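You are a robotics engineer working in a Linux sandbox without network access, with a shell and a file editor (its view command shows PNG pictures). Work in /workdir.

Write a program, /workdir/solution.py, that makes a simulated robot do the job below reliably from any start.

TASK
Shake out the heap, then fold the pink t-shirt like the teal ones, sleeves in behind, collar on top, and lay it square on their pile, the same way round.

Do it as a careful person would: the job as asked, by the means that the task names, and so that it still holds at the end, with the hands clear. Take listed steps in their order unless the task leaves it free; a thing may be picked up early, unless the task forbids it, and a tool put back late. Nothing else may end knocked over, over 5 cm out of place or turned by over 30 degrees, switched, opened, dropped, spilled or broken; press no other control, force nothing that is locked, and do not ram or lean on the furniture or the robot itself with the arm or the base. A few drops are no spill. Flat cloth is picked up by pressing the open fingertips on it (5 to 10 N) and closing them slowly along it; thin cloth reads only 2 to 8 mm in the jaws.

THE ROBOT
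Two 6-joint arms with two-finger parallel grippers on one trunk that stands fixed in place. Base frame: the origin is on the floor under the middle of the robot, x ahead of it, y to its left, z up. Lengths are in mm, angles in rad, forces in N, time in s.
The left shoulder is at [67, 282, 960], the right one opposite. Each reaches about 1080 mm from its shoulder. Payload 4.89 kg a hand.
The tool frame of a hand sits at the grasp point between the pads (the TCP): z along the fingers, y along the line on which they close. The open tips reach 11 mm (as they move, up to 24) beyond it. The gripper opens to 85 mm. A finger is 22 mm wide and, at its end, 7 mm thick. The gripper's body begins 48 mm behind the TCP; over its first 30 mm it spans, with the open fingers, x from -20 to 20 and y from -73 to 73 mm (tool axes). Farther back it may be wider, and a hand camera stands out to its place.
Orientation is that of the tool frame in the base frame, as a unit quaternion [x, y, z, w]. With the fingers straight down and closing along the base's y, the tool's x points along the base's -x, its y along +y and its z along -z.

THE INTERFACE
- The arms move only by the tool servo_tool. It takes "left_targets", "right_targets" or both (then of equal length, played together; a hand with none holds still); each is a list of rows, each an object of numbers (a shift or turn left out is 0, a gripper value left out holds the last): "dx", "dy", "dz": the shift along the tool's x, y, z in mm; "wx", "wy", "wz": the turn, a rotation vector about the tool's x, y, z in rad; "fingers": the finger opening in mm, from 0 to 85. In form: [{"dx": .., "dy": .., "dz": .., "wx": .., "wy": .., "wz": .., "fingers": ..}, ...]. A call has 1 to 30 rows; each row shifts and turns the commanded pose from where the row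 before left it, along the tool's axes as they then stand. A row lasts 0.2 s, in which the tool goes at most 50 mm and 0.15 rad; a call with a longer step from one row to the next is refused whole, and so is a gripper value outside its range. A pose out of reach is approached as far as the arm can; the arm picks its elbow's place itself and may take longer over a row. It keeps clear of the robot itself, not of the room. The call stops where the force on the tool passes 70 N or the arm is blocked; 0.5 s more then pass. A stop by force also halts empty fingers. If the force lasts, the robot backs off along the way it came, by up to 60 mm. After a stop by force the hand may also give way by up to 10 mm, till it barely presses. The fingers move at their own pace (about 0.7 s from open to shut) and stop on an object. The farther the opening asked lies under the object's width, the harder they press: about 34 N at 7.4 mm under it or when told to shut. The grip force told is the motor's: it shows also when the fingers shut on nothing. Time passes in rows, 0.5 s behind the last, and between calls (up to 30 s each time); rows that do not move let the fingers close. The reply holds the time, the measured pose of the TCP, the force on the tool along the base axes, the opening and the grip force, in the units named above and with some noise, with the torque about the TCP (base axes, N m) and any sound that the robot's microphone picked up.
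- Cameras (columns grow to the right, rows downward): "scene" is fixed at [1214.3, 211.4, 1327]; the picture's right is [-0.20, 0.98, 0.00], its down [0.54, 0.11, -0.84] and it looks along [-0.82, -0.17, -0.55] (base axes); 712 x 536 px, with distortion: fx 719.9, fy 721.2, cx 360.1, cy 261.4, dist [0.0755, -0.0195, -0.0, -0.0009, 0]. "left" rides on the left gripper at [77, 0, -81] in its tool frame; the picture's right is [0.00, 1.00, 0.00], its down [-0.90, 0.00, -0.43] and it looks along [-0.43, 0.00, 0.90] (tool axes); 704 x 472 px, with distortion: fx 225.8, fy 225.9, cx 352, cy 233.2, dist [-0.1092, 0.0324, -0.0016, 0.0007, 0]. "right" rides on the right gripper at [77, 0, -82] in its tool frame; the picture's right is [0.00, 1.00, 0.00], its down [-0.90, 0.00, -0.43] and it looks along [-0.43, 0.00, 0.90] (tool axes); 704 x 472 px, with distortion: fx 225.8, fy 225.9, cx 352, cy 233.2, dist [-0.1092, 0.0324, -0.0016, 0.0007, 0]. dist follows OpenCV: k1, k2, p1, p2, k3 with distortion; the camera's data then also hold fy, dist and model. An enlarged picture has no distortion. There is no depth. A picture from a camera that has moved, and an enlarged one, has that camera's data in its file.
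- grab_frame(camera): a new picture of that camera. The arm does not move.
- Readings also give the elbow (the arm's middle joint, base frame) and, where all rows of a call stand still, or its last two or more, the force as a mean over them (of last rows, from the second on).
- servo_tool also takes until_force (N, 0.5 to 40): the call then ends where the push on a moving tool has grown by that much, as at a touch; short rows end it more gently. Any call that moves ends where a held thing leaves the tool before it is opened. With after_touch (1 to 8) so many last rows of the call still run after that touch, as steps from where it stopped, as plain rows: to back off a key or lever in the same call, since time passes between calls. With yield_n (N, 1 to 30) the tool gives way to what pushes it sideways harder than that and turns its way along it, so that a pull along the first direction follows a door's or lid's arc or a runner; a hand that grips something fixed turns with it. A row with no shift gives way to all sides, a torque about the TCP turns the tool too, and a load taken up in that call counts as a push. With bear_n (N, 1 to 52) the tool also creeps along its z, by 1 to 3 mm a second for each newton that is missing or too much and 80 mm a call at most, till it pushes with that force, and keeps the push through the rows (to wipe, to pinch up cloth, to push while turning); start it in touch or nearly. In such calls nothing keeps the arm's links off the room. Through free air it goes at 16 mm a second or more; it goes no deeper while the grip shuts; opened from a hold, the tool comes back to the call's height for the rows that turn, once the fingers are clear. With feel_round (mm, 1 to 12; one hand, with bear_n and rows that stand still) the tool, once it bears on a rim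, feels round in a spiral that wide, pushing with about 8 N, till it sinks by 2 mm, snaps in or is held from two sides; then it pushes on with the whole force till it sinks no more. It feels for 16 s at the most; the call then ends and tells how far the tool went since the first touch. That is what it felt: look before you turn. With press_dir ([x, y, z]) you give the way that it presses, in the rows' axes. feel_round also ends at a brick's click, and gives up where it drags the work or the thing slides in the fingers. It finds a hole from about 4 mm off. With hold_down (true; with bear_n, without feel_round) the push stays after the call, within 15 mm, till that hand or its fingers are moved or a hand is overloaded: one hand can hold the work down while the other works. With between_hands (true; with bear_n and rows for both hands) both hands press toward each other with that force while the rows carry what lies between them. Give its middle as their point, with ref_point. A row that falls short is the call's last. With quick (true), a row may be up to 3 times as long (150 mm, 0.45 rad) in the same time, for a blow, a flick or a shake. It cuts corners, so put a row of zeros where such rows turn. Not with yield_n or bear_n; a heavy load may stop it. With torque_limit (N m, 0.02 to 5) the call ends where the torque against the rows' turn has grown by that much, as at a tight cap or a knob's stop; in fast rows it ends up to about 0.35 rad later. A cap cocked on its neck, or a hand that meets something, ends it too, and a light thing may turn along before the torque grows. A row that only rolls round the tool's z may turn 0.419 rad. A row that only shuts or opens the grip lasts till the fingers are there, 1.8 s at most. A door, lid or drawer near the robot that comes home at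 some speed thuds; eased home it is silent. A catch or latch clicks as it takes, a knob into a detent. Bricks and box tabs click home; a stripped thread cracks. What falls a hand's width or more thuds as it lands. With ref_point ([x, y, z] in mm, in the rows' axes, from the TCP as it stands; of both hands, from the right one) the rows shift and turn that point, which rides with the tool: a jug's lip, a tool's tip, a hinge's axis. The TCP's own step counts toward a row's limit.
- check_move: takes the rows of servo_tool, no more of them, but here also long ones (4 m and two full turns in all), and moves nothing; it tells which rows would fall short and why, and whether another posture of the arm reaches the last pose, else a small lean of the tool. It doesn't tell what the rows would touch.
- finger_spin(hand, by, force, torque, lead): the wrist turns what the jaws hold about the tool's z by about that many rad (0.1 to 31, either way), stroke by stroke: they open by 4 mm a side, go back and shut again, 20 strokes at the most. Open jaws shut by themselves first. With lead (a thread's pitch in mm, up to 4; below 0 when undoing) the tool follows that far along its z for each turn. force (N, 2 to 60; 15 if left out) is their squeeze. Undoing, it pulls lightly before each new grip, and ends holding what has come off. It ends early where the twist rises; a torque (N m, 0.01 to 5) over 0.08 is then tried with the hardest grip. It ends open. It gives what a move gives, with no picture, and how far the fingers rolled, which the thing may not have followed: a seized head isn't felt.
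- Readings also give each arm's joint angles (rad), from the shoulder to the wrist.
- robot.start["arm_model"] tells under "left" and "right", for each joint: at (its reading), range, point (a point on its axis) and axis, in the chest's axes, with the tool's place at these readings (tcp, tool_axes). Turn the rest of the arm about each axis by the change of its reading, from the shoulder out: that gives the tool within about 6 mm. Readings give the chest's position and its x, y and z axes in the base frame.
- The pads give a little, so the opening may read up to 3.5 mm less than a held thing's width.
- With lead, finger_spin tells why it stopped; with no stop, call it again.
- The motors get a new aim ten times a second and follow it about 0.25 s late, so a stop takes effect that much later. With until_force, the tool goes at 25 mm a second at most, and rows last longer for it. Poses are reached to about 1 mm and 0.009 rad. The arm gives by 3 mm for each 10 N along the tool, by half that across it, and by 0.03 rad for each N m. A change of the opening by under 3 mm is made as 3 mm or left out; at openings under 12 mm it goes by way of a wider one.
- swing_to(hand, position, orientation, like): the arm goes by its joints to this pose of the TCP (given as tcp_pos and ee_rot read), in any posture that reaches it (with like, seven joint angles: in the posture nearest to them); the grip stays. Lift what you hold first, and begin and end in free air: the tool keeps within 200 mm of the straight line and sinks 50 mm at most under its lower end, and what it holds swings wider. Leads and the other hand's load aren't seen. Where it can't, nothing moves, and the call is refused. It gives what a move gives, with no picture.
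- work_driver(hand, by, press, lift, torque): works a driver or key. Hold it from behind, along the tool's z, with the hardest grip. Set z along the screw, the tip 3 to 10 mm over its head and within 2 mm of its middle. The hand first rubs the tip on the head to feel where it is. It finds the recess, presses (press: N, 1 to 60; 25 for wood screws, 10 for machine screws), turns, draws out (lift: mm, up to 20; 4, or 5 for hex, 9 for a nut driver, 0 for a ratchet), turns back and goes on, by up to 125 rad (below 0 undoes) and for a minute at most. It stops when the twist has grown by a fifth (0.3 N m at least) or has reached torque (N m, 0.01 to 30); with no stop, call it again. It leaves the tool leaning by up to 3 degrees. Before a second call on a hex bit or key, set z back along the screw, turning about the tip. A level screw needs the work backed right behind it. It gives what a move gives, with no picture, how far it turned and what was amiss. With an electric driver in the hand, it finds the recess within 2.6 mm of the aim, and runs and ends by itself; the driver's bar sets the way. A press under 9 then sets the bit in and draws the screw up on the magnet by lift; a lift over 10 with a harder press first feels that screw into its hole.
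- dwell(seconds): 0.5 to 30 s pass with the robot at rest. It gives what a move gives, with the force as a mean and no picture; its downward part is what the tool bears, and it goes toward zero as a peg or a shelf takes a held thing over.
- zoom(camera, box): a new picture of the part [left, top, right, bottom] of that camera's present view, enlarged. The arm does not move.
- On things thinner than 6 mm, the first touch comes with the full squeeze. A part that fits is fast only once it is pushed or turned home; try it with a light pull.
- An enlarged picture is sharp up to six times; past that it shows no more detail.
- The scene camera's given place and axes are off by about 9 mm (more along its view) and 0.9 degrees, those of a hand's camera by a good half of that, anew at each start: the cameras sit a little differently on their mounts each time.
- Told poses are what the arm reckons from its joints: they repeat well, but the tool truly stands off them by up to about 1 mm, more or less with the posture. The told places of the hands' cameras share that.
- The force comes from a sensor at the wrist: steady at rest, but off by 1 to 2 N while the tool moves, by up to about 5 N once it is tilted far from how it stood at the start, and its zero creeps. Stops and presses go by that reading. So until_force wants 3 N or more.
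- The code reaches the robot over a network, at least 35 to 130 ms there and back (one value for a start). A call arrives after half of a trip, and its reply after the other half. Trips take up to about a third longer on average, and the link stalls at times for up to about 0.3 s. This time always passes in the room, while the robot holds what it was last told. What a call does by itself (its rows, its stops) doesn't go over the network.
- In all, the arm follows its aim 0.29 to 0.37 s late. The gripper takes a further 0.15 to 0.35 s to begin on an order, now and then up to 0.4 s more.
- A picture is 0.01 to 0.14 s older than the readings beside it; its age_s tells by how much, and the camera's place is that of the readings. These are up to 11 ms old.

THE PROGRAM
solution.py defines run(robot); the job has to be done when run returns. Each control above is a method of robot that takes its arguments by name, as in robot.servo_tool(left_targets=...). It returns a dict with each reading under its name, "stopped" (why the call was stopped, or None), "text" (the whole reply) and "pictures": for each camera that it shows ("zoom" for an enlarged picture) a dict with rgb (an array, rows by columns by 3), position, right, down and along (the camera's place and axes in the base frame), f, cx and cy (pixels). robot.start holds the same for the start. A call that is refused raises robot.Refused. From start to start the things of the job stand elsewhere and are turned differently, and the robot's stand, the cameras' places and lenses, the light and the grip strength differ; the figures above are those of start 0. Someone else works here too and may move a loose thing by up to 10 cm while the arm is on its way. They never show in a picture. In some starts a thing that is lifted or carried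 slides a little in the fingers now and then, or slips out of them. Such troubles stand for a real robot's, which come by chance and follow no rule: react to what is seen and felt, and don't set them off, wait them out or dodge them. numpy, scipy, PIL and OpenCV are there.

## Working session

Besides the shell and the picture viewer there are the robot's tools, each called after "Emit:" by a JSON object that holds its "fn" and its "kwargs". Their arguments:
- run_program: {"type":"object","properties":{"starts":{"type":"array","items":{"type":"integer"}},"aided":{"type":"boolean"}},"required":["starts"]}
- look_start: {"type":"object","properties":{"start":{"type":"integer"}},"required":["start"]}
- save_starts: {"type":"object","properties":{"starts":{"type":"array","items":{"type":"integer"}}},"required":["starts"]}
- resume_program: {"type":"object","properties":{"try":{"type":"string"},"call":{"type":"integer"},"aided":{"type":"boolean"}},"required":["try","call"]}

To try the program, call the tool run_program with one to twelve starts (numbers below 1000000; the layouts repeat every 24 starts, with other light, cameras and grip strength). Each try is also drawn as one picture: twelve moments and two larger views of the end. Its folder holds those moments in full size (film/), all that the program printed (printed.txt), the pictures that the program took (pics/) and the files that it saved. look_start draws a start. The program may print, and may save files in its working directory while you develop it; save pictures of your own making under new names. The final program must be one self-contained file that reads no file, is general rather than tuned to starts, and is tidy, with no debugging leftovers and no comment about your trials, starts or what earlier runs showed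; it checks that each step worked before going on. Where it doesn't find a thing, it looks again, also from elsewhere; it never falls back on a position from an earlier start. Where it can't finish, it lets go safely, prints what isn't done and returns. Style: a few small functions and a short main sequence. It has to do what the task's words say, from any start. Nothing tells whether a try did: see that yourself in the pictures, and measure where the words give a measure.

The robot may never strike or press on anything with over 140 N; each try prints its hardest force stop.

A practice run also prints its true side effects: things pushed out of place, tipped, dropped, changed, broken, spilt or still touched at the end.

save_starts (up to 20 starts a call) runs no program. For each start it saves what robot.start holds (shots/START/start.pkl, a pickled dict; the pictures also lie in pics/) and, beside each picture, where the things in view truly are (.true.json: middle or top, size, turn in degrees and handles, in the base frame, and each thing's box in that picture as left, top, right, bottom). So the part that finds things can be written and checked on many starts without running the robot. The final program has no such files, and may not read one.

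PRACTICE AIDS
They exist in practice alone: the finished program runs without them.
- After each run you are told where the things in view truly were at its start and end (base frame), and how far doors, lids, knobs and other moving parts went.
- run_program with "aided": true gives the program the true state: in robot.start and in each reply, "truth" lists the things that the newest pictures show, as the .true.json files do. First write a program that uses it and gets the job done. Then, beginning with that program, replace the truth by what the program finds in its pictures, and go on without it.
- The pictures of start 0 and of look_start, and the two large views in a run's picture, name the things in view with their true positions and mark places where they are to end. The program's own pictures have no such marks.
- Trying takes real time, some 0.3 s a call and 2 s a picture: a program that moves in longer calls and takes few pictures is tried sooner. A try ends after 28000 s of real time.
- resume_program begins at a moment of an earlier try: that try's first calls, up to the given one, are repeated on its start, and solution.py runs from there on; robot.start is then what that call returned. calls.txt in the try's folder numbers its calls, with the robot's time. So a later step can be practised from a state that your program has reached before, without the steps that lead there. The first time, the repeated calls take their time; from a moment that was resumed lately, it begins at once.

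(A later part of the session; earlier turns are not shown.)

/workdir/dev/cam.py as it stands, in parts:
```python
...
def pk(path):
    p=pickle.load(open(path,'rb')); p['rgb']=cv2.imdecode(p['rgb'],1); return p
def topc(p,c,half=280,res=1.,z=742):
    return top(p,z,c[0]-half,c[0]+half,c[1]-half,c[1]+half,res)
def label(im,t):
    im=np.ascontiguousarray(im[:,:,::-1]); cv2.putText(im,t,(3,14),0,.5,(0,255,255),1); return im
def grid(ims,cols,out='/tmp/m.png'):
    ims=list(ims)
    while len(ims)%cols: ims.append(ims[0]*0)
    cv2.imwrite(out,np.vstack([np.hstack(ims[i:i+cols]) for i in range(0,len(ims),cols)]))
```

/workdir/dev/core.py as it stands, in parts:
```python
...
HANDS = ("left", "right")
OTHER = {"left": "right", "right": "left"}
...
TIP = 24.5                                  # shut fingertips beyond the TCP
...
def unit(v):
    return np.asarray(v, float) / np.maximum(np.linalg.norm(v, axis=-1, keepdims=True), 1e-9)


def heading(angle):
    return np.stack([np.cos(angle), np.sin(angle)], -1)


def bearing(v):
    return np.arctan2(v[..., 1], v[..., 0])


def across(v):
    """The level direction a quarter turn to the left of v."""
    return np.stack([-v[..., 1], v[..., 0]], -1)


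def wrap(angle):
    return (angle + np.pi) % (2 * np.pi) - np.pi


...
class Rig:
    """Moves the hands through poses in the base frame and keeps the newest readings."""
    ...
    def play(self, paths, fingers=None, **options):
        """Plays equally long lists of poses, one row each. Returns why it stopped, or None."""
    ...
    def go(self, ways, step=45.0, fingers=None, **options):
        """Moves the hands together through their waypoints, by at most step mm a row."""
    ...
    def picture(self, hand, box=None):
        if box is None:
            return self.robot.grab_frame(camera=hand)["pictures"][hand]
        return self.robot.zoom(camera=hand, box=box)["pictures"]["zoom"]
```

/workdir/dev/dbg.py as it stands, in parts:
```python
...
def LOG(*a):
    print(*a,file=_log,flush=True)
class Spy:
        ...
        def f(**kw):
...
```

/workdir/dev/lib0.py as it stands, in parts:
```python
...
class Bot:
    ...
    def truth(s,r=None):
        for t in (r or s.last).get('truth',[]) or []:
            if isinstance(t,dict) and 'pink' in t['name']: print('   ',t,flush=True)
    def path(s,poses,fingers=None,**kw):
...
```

View /tmp/m.png

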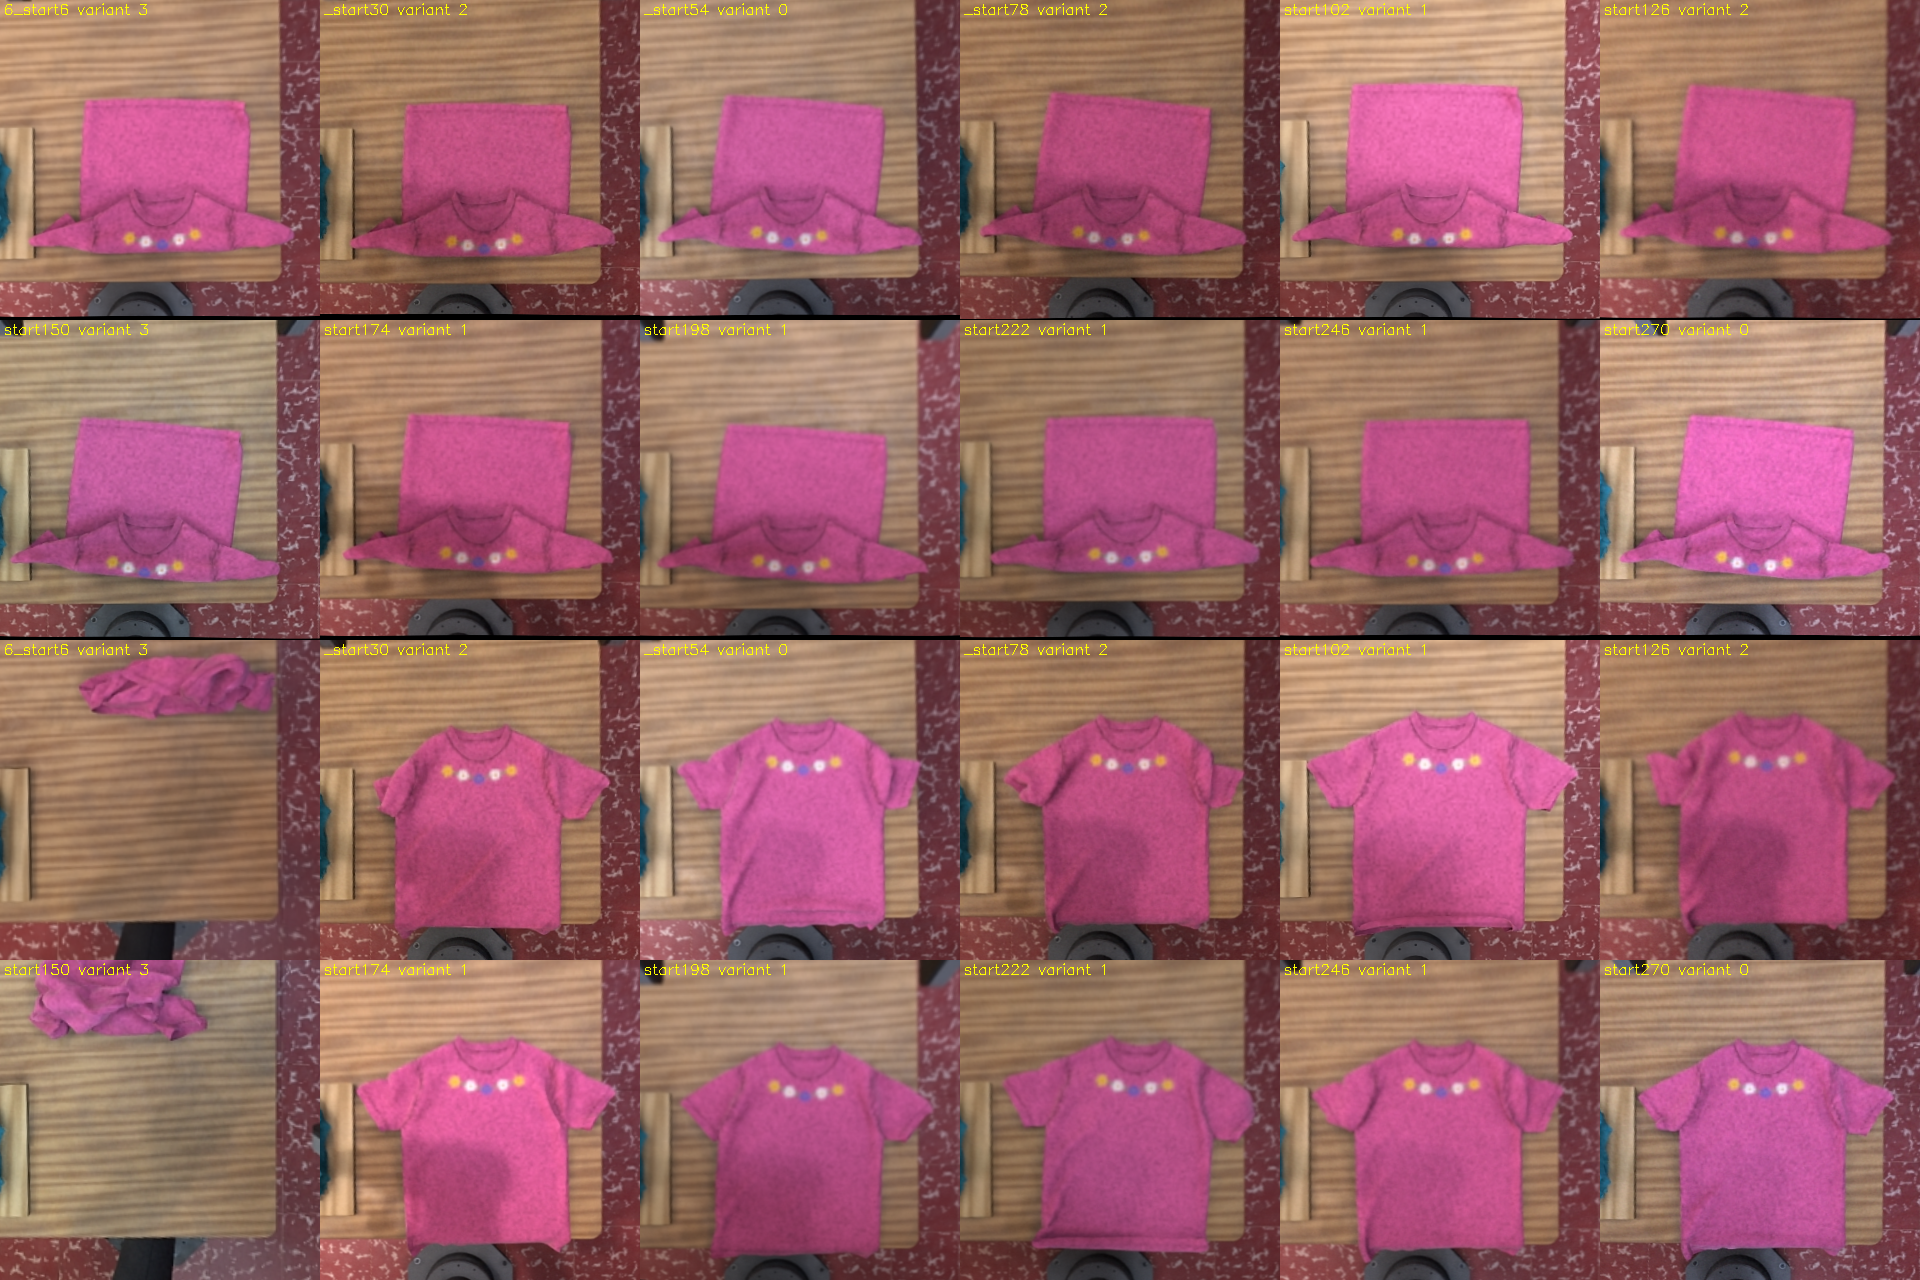

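```bash
cd /workdir; for d in runs/006_*; do echo -n "${d##*_}: "; grep -E "^(3|4|5|16|17|18|24) t" $d/log.txt | sed -E 's/ dt[0-9]+ rows [0-9]+//; s/[lr]:\[[^]]*\] F\[[^,]*,[^,]*, ([^]]*)\]/F\1/g' | cut -c1-60 | tr '\n' '|'; echo; done | head -8; python3 - <<'EOF'
import sys; sys.path.insert(0,'/workdir/dev')
from cam import *
ims=[]
for d,k,c in (('102','p029_zoom',(560,-90)),('102','p028_right',(560,-90))):
    im=label(topc(pk(f'/workdir/runs/006_start{d}/{k}.pkl'),c,260,.6),k)
    for t in range(-250,251,50):
        q=int((260+t)/.6); cv2.line(im,(q,0),(q,900),(255,255,255),1); cv2.line(im,(0,q),(900,q),(255,255,255),1)
    ims.append(im)
grid(ims,2)
EOF
```

```text
start102: 3 t 6.9 F7.7 w46.0 g1.2 F8.2 w45.6 g0.9 |4 t 15.7 F10.2 w5.6 g2.6 F8.3 w6.0 g3.3 |5 t 17.6 F-1.1 w3.6 g22.9 F-0.6 w6.0 g2.5 |16 t 41.5 F5.6 w45.2 g1.2 F7.2 w46.0 g1.6 |17 t 49.5 F7.9 w5.6 g2.2 F9.3 w5.6 g3.4 |18 t 51.3 F-1.4 w3.6 g23.0 F-0.3 w3.6 g22.7 |24 t 63.0 F-1.2 w3.6 g22.7 F0.0 w3.6 g22.6 |
start126: 3 t 6.9 F8.9 w45.5 g1.4 F7.8 w45.5 g0.3 |4 t 15.5 F8.9 w3.5 g39.9 F8.0 w4.9 g7.1 |5 t 16.8 F-0.7 w3.5 g39.7 F-0.4 w4.9 g7.4 |16 t 38.9 F6.9 w45.1 g1.0 F7.1 w45.5 g0.8 |17 t 46.9 F8.3 w3.8 g9.2 F8.1 w3.5 g12.6 |18 t 48.6 F-0.7 w3.8 g7.9 F-0.4 w3.1 g12.5 |24 t 60.1 F-0.6 w3.8 g8.3 F0.1 w3.1 g12.8 |
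start150: 3 t 6.9 F8.8 w46.1 g1.4 F7.9 w45.5 g0.7 |4 t 19.8 F9.5 w3.5 g32.5 F8.7 w4.9 g9.6 |5 t 21.2 F-0.8 w3.5 g32.9 F-0.3 w4.9 g9.5 |16 t 43.5 F4.3 w45.5 g0.5 F7.9 w45.5 g1.5 |17 t 51.6 F6.1 w4.9 g3.8 F9.9 w6.4 g5.6 |18 t 53.5 F-1.8 w3.5 g32.9 F-1.1 w3.2 g33.2 |24 t 62.4 F-1.4 w3.2 g32.7 F-0.5 w3.2 g32.9 |
start174: 3 t 7.1 F7.0 w46.0 g1.6 F8.4 w45.6 g0.5 |4 t 11.8 F6.8 w3.6 g29.1 F8.9 w4.0 g30.1 |5 t 13.2 F-2.5 w3.6 g29.8 F-0.3 w3.6 g29.8 |16 t 35.6 F5.9 w46.0 g0.5 F9.3 w46.0 g1.5 |17 t 43.9 F7.0 w4.0 g19.9 F9.3 w4.4 g8.0 |18 t 45.7 F-0.9 w4.0 g19.9 F-0.5 w3.6 g6.5 |24 t 58.0 F-0.2 w3.6 g19.9 F-0.1 w3.6 g6.6 |
start198: 3 t 6.9 F8.6 w45.9 g1.9 F7.8 w45.6 g0.8 |4 t 15.4 F9.8 w5.3 g3.2 F8.9 w3.6 g32.9 |5 t 17.4 F-1.2 w3.6 g32.3 F-0.4 w3.6 g33.0 |16 t 39.0 F7.7 w45.9 g2.3 F8.7 w45.9 g1.7 |17 t 46.8 F10.2 w4.8 g4.2 F10.3 w5.3 g5.3 |18 t 48.5 F-0.8 w4.5 g3.2 F-0.3 w2.8 g32.4 |24 t 60.7 F-0.3 w4.5 g2.6 F0.1 w2.8 g32.4 |
start222: 3 t 6.7 F8.7 w46.0 g1.4 F6.7 w45.5 g0.5 |4 t 14.7 F8.1 w4.8 g5.1 F7.5 w4.0 g20.5 |5 t 16.0 F-0.2 w4.8 g4.1 F-1.6 w4.0 g21.1 |16 t 38.1 F6.9 w45.2 g1.5 F7.1 w45.5 g1.5 |17 t 46.4 F6.3 w4.0 g9.4 F7.3 w4.0 g26.0 |18 t 48.2 F0.1 w4.0 g8.8 F-0.9 w4.0 g25.8 |24 t 60.1 F0.4 w4.0 g9.2 F-0.1 w4.0 g26.4 |
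start246: 3 t 6.9 F10.0 w46.0 g1.6 F8.7 w45.6 g0.8 |4 t 14.6 F10.6 w5.5 g4.4 F8.9 w5.2 g5.7 |5 t 15.9 F0.6 w5.2 g2.7 F0.6 w4.8 g5.4 |16 t 39.6 F10.5 w46.0 g2.3 F9.7 w46.0 g1.2 |17 t 47.8 F12.1 w4.0 g8.9 F10.1 w4.8 g3.9 |18 t 49.6 F0.4 w3.6 g7.7 F0.7 w2.9 g28.7 |24 t 61.9 F0.7 w3.6 g8.2 F0.6 w2.9 g28.6 |
start270: 3 t 6.8 F9.2 w46.1 g1.6 F8.6 w45.6 g0.6 |4 t 9.8 F9.0 w4.1 g18.9 F8.3 w4.8 g20.6 |5 t 11.1 F-0.4 w4.1 g18.7 F-0.6 w4.8 g19.8 |16 t 32.6 F7.9 w45.6 g0.8 F11.3 w46.8 g2.8 |17 t 40.5 F7.9 w3.1 g19.2 F12.9 w4.1 g6.2 |18 t 42.3 F0.4 w3.1 g19.9 F0.0 w3.6 g5.1 |24 t 54.0 F0.4 w3.1 g19.6 F0.1 w3.6 g5.6 |
```

View /tmp/m.png

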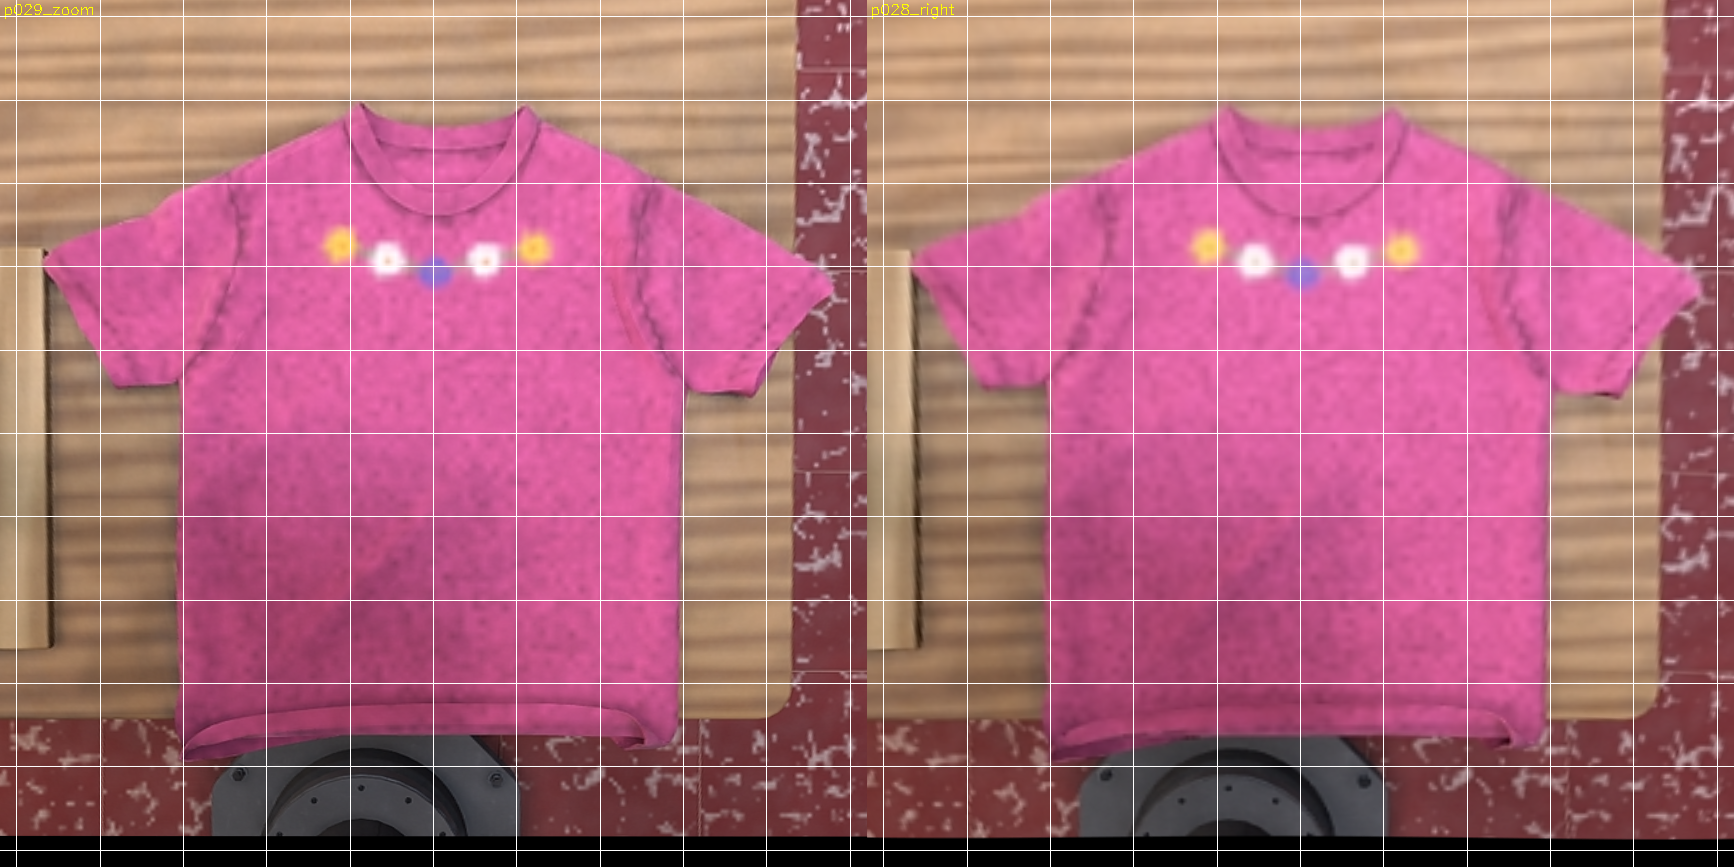

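```bash
cd /workdir; cat >> dev/dbg.py <<'EOF'
def start_no(): return int(_os.getcwd().split('start')[-1].split('_')[0])
EOF
cat > dev/ex.py <<'EOF'
def P(xy,z,yaw,lean=(0,0)): return np.r_[xy[0],xy[1],z,yaw,lean[0],lean[1]]
def near(a,c): return (a-c+np.pi/2)%np.pi+c-np.pi/2
def tipext(w): return np.sqrt(57.15**2-(w/2-5.3)**2)-32.4
def Z(z): return np.array([0,0,z,0,0,0.])
CLOSE=0
def pinch(rig,poses,w=40,above=70,press=0.):
    rig.go({h:[p+Z(above)] for h,p in poses.items()},fingers=w,step=110,quick=True)
    rig.go({h:[p+Z(12),p-Z(TIP-tipext(w)+press)] for h,p in poses.items()},step=35)
    ws=[[0],[w/2,0],[0,0,0]][CLOSE]
    rig.play({h:[p-Z(press+(0 if CLOSE<2 else .6*(i%2))) for i,_ in enumerate(ws)] for h,p in poses.items()},fingers=ws)
def release(rig,hands,w=30):
    rig.play({h:[rig.pose[h]] for h in hands},fingers=w)
def shake(rig,d,amp=45,n=2):
    rig.play({h:[rig.pose[h]+np.r_[d*amp*k,0,0,0,0] for k in [1,-1]*n+[0,0]] for h in HANDS},quick=True)
def look(rig,c,hand='right',z=1090,tag=''):
    o=OTHER[hand]; s=1 if o=='left' else -1
    w={hand:[rig.pose[hand]+Z(60),P([c[0]+10,c[1]],z,0)]}
    park=P([520,-75+s*480],1000,0)
    if np.abs(rig.pose[o]-park).max()>20: w[o]=[rig.pose[o]+Z(60),park]
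    rig.go(w,step=110,quick=True)
    LOG('LOOK',tag,ROBOT.n+1)
    return rig.picture(hand,[150,0,550,290])
def spread(rig,c,z,d0,dmax,lean=.25):
    L=lambda d:{'left':[P([c[0],c[1]+d/2],z,np.pi/2,(0,-lean))],'right':[P([c[0],c[1]-d/2],z,-np.pi/2,(0,lean))]}
    rig.go(L(d0)); rig.go(L(dmax),step=10,until_force=3)
    d=rig.pose['left'][1]-rig.pose['right'][1]; LOG('span',d); return d
def lay(rig,way,d,cy,step,lean=.25,**kw):
    rig.go({'left':[P([x,cy+d/2],z,np.pi/2,(0,-lean)) for x,z in way],'right':[P([x,cy-d/2],z,-np.pi/2,(0,lean)) for x,z in way]},step=step,**kw)
def flatten(rig,robot,hv=0):
    T=robot.truth; C=np.array(T['own_corners'])[:,:2]; c=np.array(T['centre'][:2]); cy=-75
    ps={}
    for h,i in (('right',2),('left',3)):
        u=unit(c-C[i]); ps[h]=P(C[i]+u*22,740,near(bearing(u),np.pi/2*(1 if h=='left' else -1))); ps[h][4:]=heading(ps[h][3])*-.3
    rig.go({h:[ps[h]+Z(180)] for h in HANDS},fingers=45,step=110,quick=True)
    pinch(rig,ps,45)
    rig.go({h:[rig.pose[h]+Z(120)] for h in HANDS})
    d=spread(rig,[760,cy],1060,380,460)
    shake(rig,np.array([1.,0]),n=1)
    lay(rig,[(790,1030),(480,765)],d-8,cy,45)
    release(rig,HANDS)
    rig.go({h:[rig.pose[h]+Z(80)] for h in HANDS}); robot.grab_frame(camera='right')
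    T=robot.truth; C=np.array(T['own_corners'])[:,:2]
    i,j=(0,1) if C[0][1]>C[1][1] else (1,0); e=unit(C[i]-C[j]); dd=across(e)*np.sign(across(e)@(np.array(T['centre'][:2])-C[i]))
    yaw=bearing(e)
    if hv==0: ps={'left':P(C[i]-e*14+dd*3,740,yaw,-e*.25),'right':P(C[j]+e*14+dd*3,740,yaw-np.pi,e*.25)}
    else:
        a,b=unit(dd-e),unit(dd+e)
        ps={'left':P(C[i]+a*14,740,near(bearing(a)+np.pi/2,np.pi/2)),'right':P(C[j]+b*14,740,near(bearing(b)+np.pi/2,-np.pi/2))}
    pinch(rig,ps)
    rig.go({h:[rig.pose[h]+[-150,0,220,0,0,0]] for h in HANDS})
    d=spread(rig,[420,cy],1170,250,320)
    lay(rig,[(350,1150),(370,1105),(795,752)],d-4,cy,40)
    release(rig,HANDS); look(rig,[600,cy],tag='flat')
def frame(T):
    C=np.array(T['own_corners'])[:,:2]; n=np.array(T['neck'][:2]); m=(C[0]+C[1])/2
    s=unit(m-n); top=n-s*12
    return top,s,across(s),np.linalg.norm(m-top),C
def arc(rig,moves,zend=752,hmax=.42,step=35,over=0,tilt=0.):
    ways={}
    for h,b in moves.items():
        a=rig.pose[h]; L=np.linalg.norm(b-a[:2]); u=unit(b-a[:2]); ways[h]=[]
        for t,k in ((.12,.55),(.32,.92),(.5,1),(.7,.9),(.9+over,.55),(1,0)):
            ways[h].append(P(a[:2]+(b-a[:2])*t,(740+(zend-740)*t)+k*hmax*L,a[3],a[4:]+u*tilt*t))
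    rig.go(ways,step=step)
EOF
cat > dev/e4.py <<'EOF'
def run(robot):
    global ROBOT,CLOSE
    ROBOT=robot=Spy(robot); rig=Rig(robot); k=(start_no()//24)%12
    CLOSE=k%3; sv=k%4; hv=k//6; fv=(k//4+k)%3
    LOG('variant',f'side{sv} half{fv} close{CLOSE} hem{hv}')
    flatten(rig,robot,hv)
    top,s,e,L,C=frame(robot.truth); LOG('frame',top,s,L)
    Q=lambda y,d:top+e*y+s*d
    yawe=near(bearing(s),0)   # jaws close across the shirt
    yaws=near(bearing(e),np.pi/2)   # jaws close along the shirt
    def one(h,a,b,yaw,**kw):
        pinch(rig,{h:P(a,740,yaw)}); arc(rig,{h:b},**kw); release(rig,[h])
    for g,h in ((-1,'right'),(1,'left')):
        T=robot.truth; C=np.array(T['own_corners'])[:,:2]
        hem=max(C[:2],key=lambda c:g*(c@e)); tipp=max(C[2:],key=lambda c:g*(c@e))
        mirror=lambda p:p-e*(2*((p-top)@e-g*88)-g*0)
        hp=hem-s*16-e*g*4; cuff=tipp-e*g*28+s*26; mid=Q(g*146,215)
        if sv==0:
            hs,hh=OTHER[h],h
            pinch(rig,{hs:P(cuff,740,yawe,s*.35),hh:P(hp,740,yawe,s*0)})
            arc(rig,{hs:mirror(cuff),hh:mirror(hp)}); release(rig,HANDS); look(rig,[600,-75],h,tag='both')
        else:
            for name in (('cuff','hem'),('hem','cuff'),('mid','cuff'))[sv-1]:
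                p={'cuff':cuff,'hem':hp,'mid':mid}[name]
                if name!=(('cuff','hem'),('hem','cuff'),('mid','cuff'))[sv-1][0]:
                    C=np.array(robot.truth['own_corners'])[:,:2]
                    if name=='hem': a=min(C[:2],key=lambda c:np.linalg.norm(c-hem))-s*16-e*g*4
                    else: a=min(C[2:],key=lambda c:np.linalg.norm(c-tipp))-e*g*28+s*26
                    if np.linalg.norm(a-p)>70: LOG('skip',name); continue
                else: a=p
                if g==1 and name==(('cuff','hem'),('hem','cuff'),('mid','cuff'))[sv-1][0]:
                    rig.go({'right':[P([520,-555],1000,0)]},step=110,quick=True)
                one(h,a,mirror(p),yawe); look(rig,[600,-75],h,tag=name)
    T=robot.truth; C=np.array(T['own_corners'])[:,:2]
    L=((C[0]+C[1])/2-top)@s
    if fv==0:
        one('left',Q(0,L-4),Q(0,12),yaws,zend=765,step=40)
    elif fv==1:
        one('left',Q(0,18),Q(0,L-14),yaws,zend=765,step=40)
    else:
        pinch(rig,{'left':P(Q(55,L-4),740,yaws,-e*.4),'right':P(Q(-55,L-4),740,yaws-np.pi,e*.4)})
        arc(rig,{'left':Q(55,12),'right':Q(-55,12)},zend=765,step=40); release(rig,HANDS)
    look(rig,[600,-75],'left',tag='half')
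    # transfer
    teal=[t for t in robot.start['truth'] if 'teal' in t['name']][0]; pc=np.array(teal['centre'][:2]); pd=heading(np.radians(teal['yaw']-90))
    if fv==1: a=Q(0,L/2+3); yaw0=near(bearing(e),np.pi/2)
    else: a=Q(0,L/2-3); yaw0=near(bearing(e),np.pi/2)
    # pd points from the pile's collar to its fold; the side that faces up at the end must be the front
    want=bearing(pd)-bearing(-s if fv==1 else -s)
    turn=wrap(want)
    if abs(yaw0+turn)>2.6: yaw0-=np.pi
    pinch(rig,{'left':P(a,742,yaw0)},w=60)
    n0=(s if fv==1 else -s)
    rig.go({'left':[P(a+n0*60,860,yaw0),P(a+n0*110,1030,yaw0),P(pc-pd*115,1030,yaw0+turn)]},step=40)
    robot.grab_frame(camera='scene'); robot.grab_frame(camera='right')
    rig.go({'left':[P(pc-pd*105,975,yaw0+turn),P(pc+pd*10,890,yaw0+turn),P(pc+pd*92,805,yaw0+turn)]},step=30)
    release(rig,['left'],40); look(rig,pc,'left',tag='placed'); robot.grab_frame(camera='scene')
EOF
cat dev/core.py dev/dbg.py dev/ex.py dev/e4.py > solution.py; python3 -m py_compile solution.py
```

```text
(no output)
```

Emit:
{"fn": "run_program", "kwargs": {"starts": [6,30,54,78,102,126,150,174,198,222,246,270], "aided": true}}

```text
start 6: the program ran to its end; ended at 93 s after 54 calls; force stops 0; side effects: none; picture: runs/007_start6/film.png
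truly, at the start (base frame, mm): pink t-shirt middle [595.0, -149.0, 773.0], its own corners (two of the hem, then the upper outer ends) [[578.0, -55.0, 746.0], [554.0, -141.0, 742.0], [520.0, -225.0, 742.0], [691.0, -116.0, 741.0]], the middle of its top edge [626.0, -241.0, 755.0], 23% lying open; folded teal t-shirt middle [551.0, 271.0, 779.0], turned -178.0 degrees; folded teal t-shirt middle [546.0, 264.0, 759.0], turned 179.0 degrees; laundry board middle [547.0, 264.0, 744.0], turned -179.0 degrees
truly, at the end (base frame, mm): pink t-shirt middle [545.0, 276.0, 809.0], its own corners (two of the hem, then the upper outer ends) [[505.0, 327.0, 791.0], [524.0, 192.0, 799.0], [466.0, 279.0, 799.0], [607.0, 153.0, 778.0]], the middle of its top edge [540.0, 187.0, 804.0], 29% lying open; folded teal t-shirt middle [551.0, 271.0, 779.0], turned -178.0 degrees; folded teal t-shirt middle [546.0, 264.0, 759.0], turned 179.0 degrees; laundry board middle [547.0, 264.0, 744.0], turned -179.0 degrees

start 30: the program ran to its end; ended at 113 s after 69 calls; force stops 0; side effects: none; picture: runs/007_start30/film.png
truly, at the start (base frame, mm): pink t-shirt middle [595.0, -149.0, 773.0], its own corners (two of the hem, then the upper outer ends) [[578.0, -55.0, 746.0], [554.0, -141.0, 742.0], [520.0, -225.0, 742.0], [691.0, -116.0, 741.0]], the middle of its top edge [626.0, -241.0, 755.0], 23% lying open; folded teal t-shirt middle [551.0, 271.0, 779.0], turned -178.0 degrees; folded teal t-shirt middle [546.0, 264.0, 759.0], turned 179.0 degrees; laundry board middle [547.0, 264.0, 744.0], turned -179.0 degrees
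truly, at the end (base frame, mm): pink t-shirt middle [549.0, 297.0, 807.0], its own corners (two of the hem, then the upper outer ends) [[584.0, 171.0, 793.0], [553.0, 210.0, 802.0], [473.0, 357.0, 806.0], [579.0, 333.0, 796.0]], the middle of its top edge [551.0, 202.0, 804.0], 25% lying open; folded teal t-shirt middle [551.0, 271.0, 779.0], turned -178.0 degrees; folded teal t-shirt middle [546.0, 264.0, 759.0], turned 179.0 degrees; laundry board middle [547.0, 264.0, 744.0], turned -179.0 degrees

start 54: the program ran to its end; ended at 112 s after 69 calls; force stops 0; side effects: none; picture: runs/007_start54/film.png
truly, at the start (base frame, mm): pink t-shirt middle [595.0, -150.0, 773.0], its own corners (two of the hem, then the upper outer ends) [[578.0, -56.0, 746.0], [554.0, -141.0, 742.0], [520.0, -225.0, 742.0], [691.0, -116.0, 741.0]], the middle of its top edge [626.0, -241.0, 755.0], 23% lying open; folded teal t-shirt middle [551.0, 271.0, 779.0], turned -178.0 degrees; folded teal t-shirt middle [546.0, 264.0, 759.0], turned 179.0 degrees; laundry board middle [547.0, 264.0, 744.0], turned -179.0 degrees
truly, at the end (base frame, mm): pink t-shirt middle [541.0, 276.0, 807.0], its own corners (two of the hem, then the upper outer ends) [[570.0, 214.0, 791.0], [508.0, 166.0, 806.0], [475.0, 337.0, 807.0], [624.0, 173.0, 812.0]], the middle of its top edge [518.0, 230.0, 800.0], 27% lying open; folded teal t-shirt middle [551.0, 271.0, 779.0], turned -178.0 degrees; folded teal t-shirt middle [546.0, 264.0, 759.0], turned 179.0 degrees; laundry board middle [547.0, 264.0, 744.0], turned -179.0 degrees

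start 78: the program ran to its end; ended at 106 s after 69 calls; force stops 0; side effects: none; picture: runs/007_start78/film.png
truly, at the start (base frame, mm): pink t-shirt middle [595.0, -149.0, 773.0], its own corners (two of the hem, then the upper outer ends) [[578.0, -55.0, 746.0], [554.0, -141.0, 742.0], [520.0, -225.0, 742.0], [691.0, -116.0, 741.0]], the middle of its top edge [626.0, -241.0, 755.0], 23% lying open; folded teal t-shirt middle [551.0, 271.0, 779.0], turned -178.0 degrees; folded teal t-shirt middle [546.0, 264.0, 759.0], turned 179.0 degrees; laundry board middle [547.0, 264.0, 744.0], turned -179.0 degrees
truly, at the end (base frame, mm): pink t-shirt middle [571.0, 265.0, 810.0], its own corners (two of the hem, then the upper outer ends) [[660.0, 188.0, 771.0], [514.0, 202.0, 798.0], [512.0, 258.0, 809.0], [624.0, 166.0, 795.0]], the middle of its top edge [575.0, 203.0, 801.0], 25% lying open; folded teal t-shirt middle [551.0, 271.0, 779.0], turned -178.0 degrees; folded teal t-shirt middle [546.0, 264.0, 759.0], turned 179.0 degrees; laundry board middle [547.0, 264.0, 744.0], turned -179.0 degrees

start 102: the program ran to its end; ended at 95 s after 54 calls; force stops 0; side effects: none; picture: runs/007_start102/film.png
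truly, at the start (base frame, mm): pink t-shirt middle [595.0, -150.0, 773.0], its own corners (two of the hem, then the upper outer ends) [[578.0, -56.0, 746.0], [554.0, -141.0, 742.0], [520.0, -225.0, 742.0], [691.0, -116.0, 741.0]], the middle of its top edge [626.0, -241.0, 755.0], 23% lying open; folded teal t-shirt middle [551.0, 271.0, 779.0], turned -178.0 degrees; folded teal t-shirt middle [546.0, 264.0, 759.0], turned 179.0 degrees; laundry board middle [547.0, 264.0, 744.0], turned -179.0 degrees
truly, at the end (base frame, mm): pink t-shirt middle [544.0, 272.0, 809.0], its own corners (two of the hem, then the upper outer ends) [[630.0, 219.0, 791.0], [491.0, 203.0, 799.0], [438.0, 255.0, 751.0], [570.0, 162.0, 794.0]], the middle of its top edge [563.0, 220.0, 800.0], 26% lying open; folded teal t-shirt middle [551.0, 271.0, 779.0], turned -178.0 degrees; folded teal t-shirt middle [546.0, 264.0, 759.0], turned 179.0 degrees; laundry board middle [547.0, 264.0, 744.0], turned -179.0 degrees

start 126: the program ran to its end; ended at 101 s after 62 calls; force stops 0; side effects: none; picture: runs/007_start126/film.png
truly, at the start (base frame, mm): pink t-shirt middle [595.0, -150.0, 773.0], its own corners (two of the hem, then the upper outer ends) [[578.0, -56.0, 746.0], [554.0, -141.0, 742.0], [520.0, -225.0, 742.0], [691.0, -116.0, 741.0]], the middle of its top edge [626.0, -241.0, 755.0], 23% lying open; folded teal t-shirt middle [551.0, 271.0, 779.0], turned -178.0 degrees; folded teal t-shirt middle [546.0, 264.0, 759.0], turned 179.0 degrees; laundry board middle [547.0, 264.0, 744.0], turned -179.0 degrees
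truly, at the end (base frame, mm): pink t-shirt middle [552.0, 280.0, 804.0], its own corners (two of the hem, then the upper outer ends) [[549.0, 199.0, 793.0], [508.0, 185.0, 801.0], [484.0, 296.0, 801.0], [648.0, 183.0, 759.0]], the middle of its top edge [526.0, 200.0, 814.0], 27% lying open; folded teal t-shirt middle [551.0, 271.0, 779.0], turned -178.0 degrees; folded teal t-shirt middle [546.0, 264.0, 759.0], turned 179.0 degrees; laundry board middle [547.0, 264.0, 744.0], turned -179.0 degrees

start 150: the program ran to its end; ended at 106 s after 69 calls; force stops 0; side effects: none; picture: runs/007_start150/film.png
truly, at the start (base frame, mm): pink t-shirt middle [595.0, -150.0, 773.0], its own corners (two of the hem, then the upper outer ends) [[578.0, -56.0, 746.0], [554.0, -141.0, 742.0], [520.0, -225.0, 742.0], [691.0, -116.0, 741.0]], the middle of its top edge [626.0, -241.0, 755.0], 23% lying open; folded teal t-shirt middle [551.0, 271.0, 779.0], turned -178.0 degrees; folded teal t-shirt middle [546.0, 264.0, 759.0], turned 179.0 degrees; laundry board middle [547.0, 264.0, 744.0], turned -179.0 degrees
truly, at the end (base frame, mm): pink t-shirt middle [551.0, 277.0, 805.0], its own corners (two of the hem, then the upper outer ends) [[562.0, 170.0, 775.0], [530.0, 153.0, 758.0], [518.0, 396.0, 793.0], [561.0, 378.0, 778.0]], the middle of its top edge [564.0, 226.0, 864.0], 33% lying open; folded teal t-shirt middle [551.0, 271.0, 779.0], turned -178.0 degrees; folded teal t-shirt middle [546.0, 264.0, 759.0], turned 179.0 degrees; laundry board middle [547.0, 264.0, 744.0], turned -179.0 degrees

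start 174: the program ran to its end; ended at 128 s after 69 calls; force stops 0; side effects: none; picture: runs/007_start174/film.png
truly, at the start (base frame, mm): pink t-shirt middle [595.0, -149.0, 773.0], its own corners (two of the hem, then the upper outer ends) [[578.0, -55.0, 746.0], [554.0, -141.0, 742.0], [520.0, -225.0, 742.0], [691.0, -116.0, 741.0]], the middle of its top edge [626.0, -241.0, 755.0], 23% lying open; folded teal t-shirt middle [551.0, 271.0, 779.0], turned -178.0 degrees; folded teal t-shirt middle [546.0, 264.0, 759.0], turned 179.0 degrees; laundry board middle [547.0, 264.0, 744.0], turned -179.0 degrees
truly, at the end (base frame, mm): pink t-shirt middle [553.0, 266.0, 810.0], its own corners (two of the hem, then the upper outer ends) [[601.0, 173.0, 794.0], [474.0, 186.0, 782.0], [510.0, 156.0, 779.0], [648.0, 210.0, 800.0]], the middle of its top edge [560.0, 232.0, 809.0], 29% lying open; folded teal t-shirt middle [551.0, 271.0, 779.0], turned -178.0 degrees; folded teal t-shirt middle [546.0, 264.0, 759.0], turned 179.0 degrees; laundry board middle [547.0, 264.0, 744.0], turned -179.0 degrees

start 198: the program ran to its end; ended at 91 s after 54 calls; force stops 0; side effects: none; picture: runs/007_start198/film.png
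truly, at the start (base frame, mm): pink t-shirt middle [595.0, -149.0, 773.0], its own corners (two of the hem, then the upper outer ends) [[578.0, -55.0, 746.0], [554.0, -141.0, 742.0], [520.0, -225.0, 742.0], [691.0, -116.0, 741.0]], the middle of its top edge [626.0, -241.0, 755.0], 23% lying open; folded teal t-shirt middle [551.0, 271.0, 779.0], turned -178.0 degrees; folded teal t-shirt middle [546.0, 264.0, 759.0], turned 179.0 degrees; laundry board middle [547.0, 264.0, 744.0], turned -179.0 degrees
truly, at the end (base frame, mm): pink t-shirt middle [551.0, 280.0, 808.0], its own corners (two of the hem, then the upper outer ends) [[606.0, 168.0, 796.0], [514.0, 164.0, 792.0], [527.0, 237.0, 795.0], [609.0, 260.0, 791.0]], the middle of its top edge [534.0, 200.0, 821.0], 28% lying open; folded teal t-shirt middle [551.0, 271.0, 779.0], turned -178.0 degrees; folded teal t-shirt middle [546.0, 264.0, 759.0], turned 179.0 degrees; laundry board middle [547.0, 264.0, 744.0], turned -179.0 degrees

start 222: the program ran to its end; ended at 108 s after 69 calls; force stops 0; side effects: none; picture: runs/007_start222/film.png
truly, at the start (base frame, mm): pink t-shirt middle [595.0, -149.0, 773.0], its own corners (two of the hem, then the upper outer ends) [[578.0, -55.0, 746.0], [554.0, -141.0, 742.0], [520.0, -225.0, 742.0], [691.0, -116.0, 741.0]], the middle of its top edge [626.0, -241.0, 755.0], 23% lying open; folded teal t-shirt middle [551.0, 271.0, 779.0], turned -178.0 degrees; folded teal t-shirt middle [546.0, 264.0, 759.0], turned 179.0 degrees; laundry board middle [547.0, 264.0, 744.0], turned -179.0 degrees
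truly, at the end (base frame, mm): pink t-shirt middle [550.0, 264.0, 808.0], its own corners (two of the hem, then the upper outer ends) [[627.0, 182.0, 782.0], [496.0, 214.0, 791.0], [477.0, 174.0, 790.0], [590.0, 161.0, 792.0]], the middle of its top edge [566.0, 223.0, 816.0], 28% lying open; folded teal t-shirt middle [551.0, 271.0, 779.0], turned -178.0 degrees; folded teal t-shirt middle [546.0, 264.0, 759.0], turned 179.0 degrees; laundry board middle [547.0, 264.0, 744.0], turned -179.0 degrees

start 246: the program ran to its end; ended at 123 s after 69 calls; force stops 0; side effects: none; picture: runs/007_start246/film.png
truly, at the start (base frame, mm): pink t-shirt middle [595.0, -150.0, 773.0], its own corners (two of the hem, then the upper outer ends) [[578.0, -56.0, 746.0], [554.0, -141.0, 742.0], [520.0, -225.0, 742.0], [691.0, -116.0, 741.0]], the middle of its top edge [626.0, -241.0, 755.0], 23% lying open; folded teal t-shirt middle [551.0, 271.0, 779.0], turned -178.0 degrees; folded teal t-shirt middle [546.0, 264.0, 759.0], turned 179.0 degrees; laundry board middle [547.0, 264.0, 744.0], turned -179.0 degrees
truly, at the end (base frame, mm): pink t-shirt middle [555.0, 259.0, 809.0], its own corners (two of the hem, then the upper outer ends) [[640.0, 188.0, 778.0], [502.0, 209.0, 795.0], [507.0, 175.0, 794.0], [600.0, 148.0, 778.0]], the middle of its top edge [591.0, 228.0, 815.0], 24% lying open; folded teal t-shirt middle [551.0, 271.0, 779.0], turned -178.0 degrees; folded teal t-shirt middle [546.0, 264.0, 759.0], turned 179.0 degrees; laundry board middle [547.0, 264.0, 744.0], turned -179.0 degrees

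start 270: the program ran to its end; ended at 104 s after 69 calls; force stops 0; side effects: none; picture: runs/007_start270/film.png
truly, at the start (base frame, mm): pink t-shirt middle [595.0, -149.0, 773.0], its own corners (two of the hem, then the upper outer ends) [[578.0, -55.0, 746.0], [554.0, -141.0, 742.0], [520.0, -225.0, 742.0], [691.0, -116.0, 741.0]], the middle of its top edge [626.0, -241.0, 755.0], 23% lying open; folded teal t-shirt middle [551.0, 271.0, 779.0], turned -178.0 degrees; folded teal t-shirt middle [546.0, 264.0, 759.0], turned 179.0 degrees; laundry board middle [547.0, 264.0, 744.0], turned -179.0 degrees
truly, at the end (base frame, mm): pink t-shirt middle [546.0, 300.0, 807.0], its own corners (two of the hem, then the upper outer ends) [[593.0, 161.0, 788.0], [456.0, 227.0, 794.0], [494.0, 284.0, 791.0], [632.0, 249.0, 798.0]], the middle of its top edge [528.0, 226.0, 832.0], 30% lying open; folded teal t-shirt middle [551.0, 271.0, 779.0], turned -178.0 degrees; folded teal t-shirt middle [546.0, 264.0, 759.0], turned 179.0 degrees; laundry board middle [547.0, 264.0, 744.0], turned -179.0 degrees
```

```bash
cd /workdir; cat > dev/looks.py <<'EOF'
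import sys,re; sys.path.insert(0,'/workdir/dev')
from cam import *
def looks(d):
    out=[]
    for l in open(d+'/log.txt'):
        if l.startswith('LOOK'):
            t=l.split(); f=glob.glob(f'{d}/p{int(t[-1]):03d}_*.pkl')
            if f: out.append((' '.join(t[1:-1]),pk(f[0])))
    return out
def var(d):
    v=[l for l in open(d+'/log.txt') if l.startswith('variant')]
    return v[0].strip()[8:] if v else ''
def runs(n): return sorted(glob.glob(f'/workdir/runs/{int(n):03d}_*'),key=lambda s:int(re.findall(r'start(\d+)',s)[0]))
if __name__=='__main__':
    n=sys.argv[1]; sel=[int(a) for a in sys.argv[2:]]; rows=[]
    for i,d in enumerate(runs(n)):
        if sel and i not in sel: continue
        r=[]
        for tag,p in looks(d):
            c=(p['position'][0]+65,p['position'][1])
            r.append(label(topc(p,c,250,1.8,z=800 if 'placed' in tag else 744),tag+(' '+d.split('start')[1]+' '+var(d) if not r else '')))
        rows.append(r)
    m=max(map(len,rows)); grid([im for r in rows for im in r+[rows[0][0]*0]*(m-len(r))],m)
EOF
ls runs | tail -1; python3 dev/looks.py $(ls runs | tail -1 | cut -c1-3) 0 1 2 3 4 5
```

```text
007_start78
```

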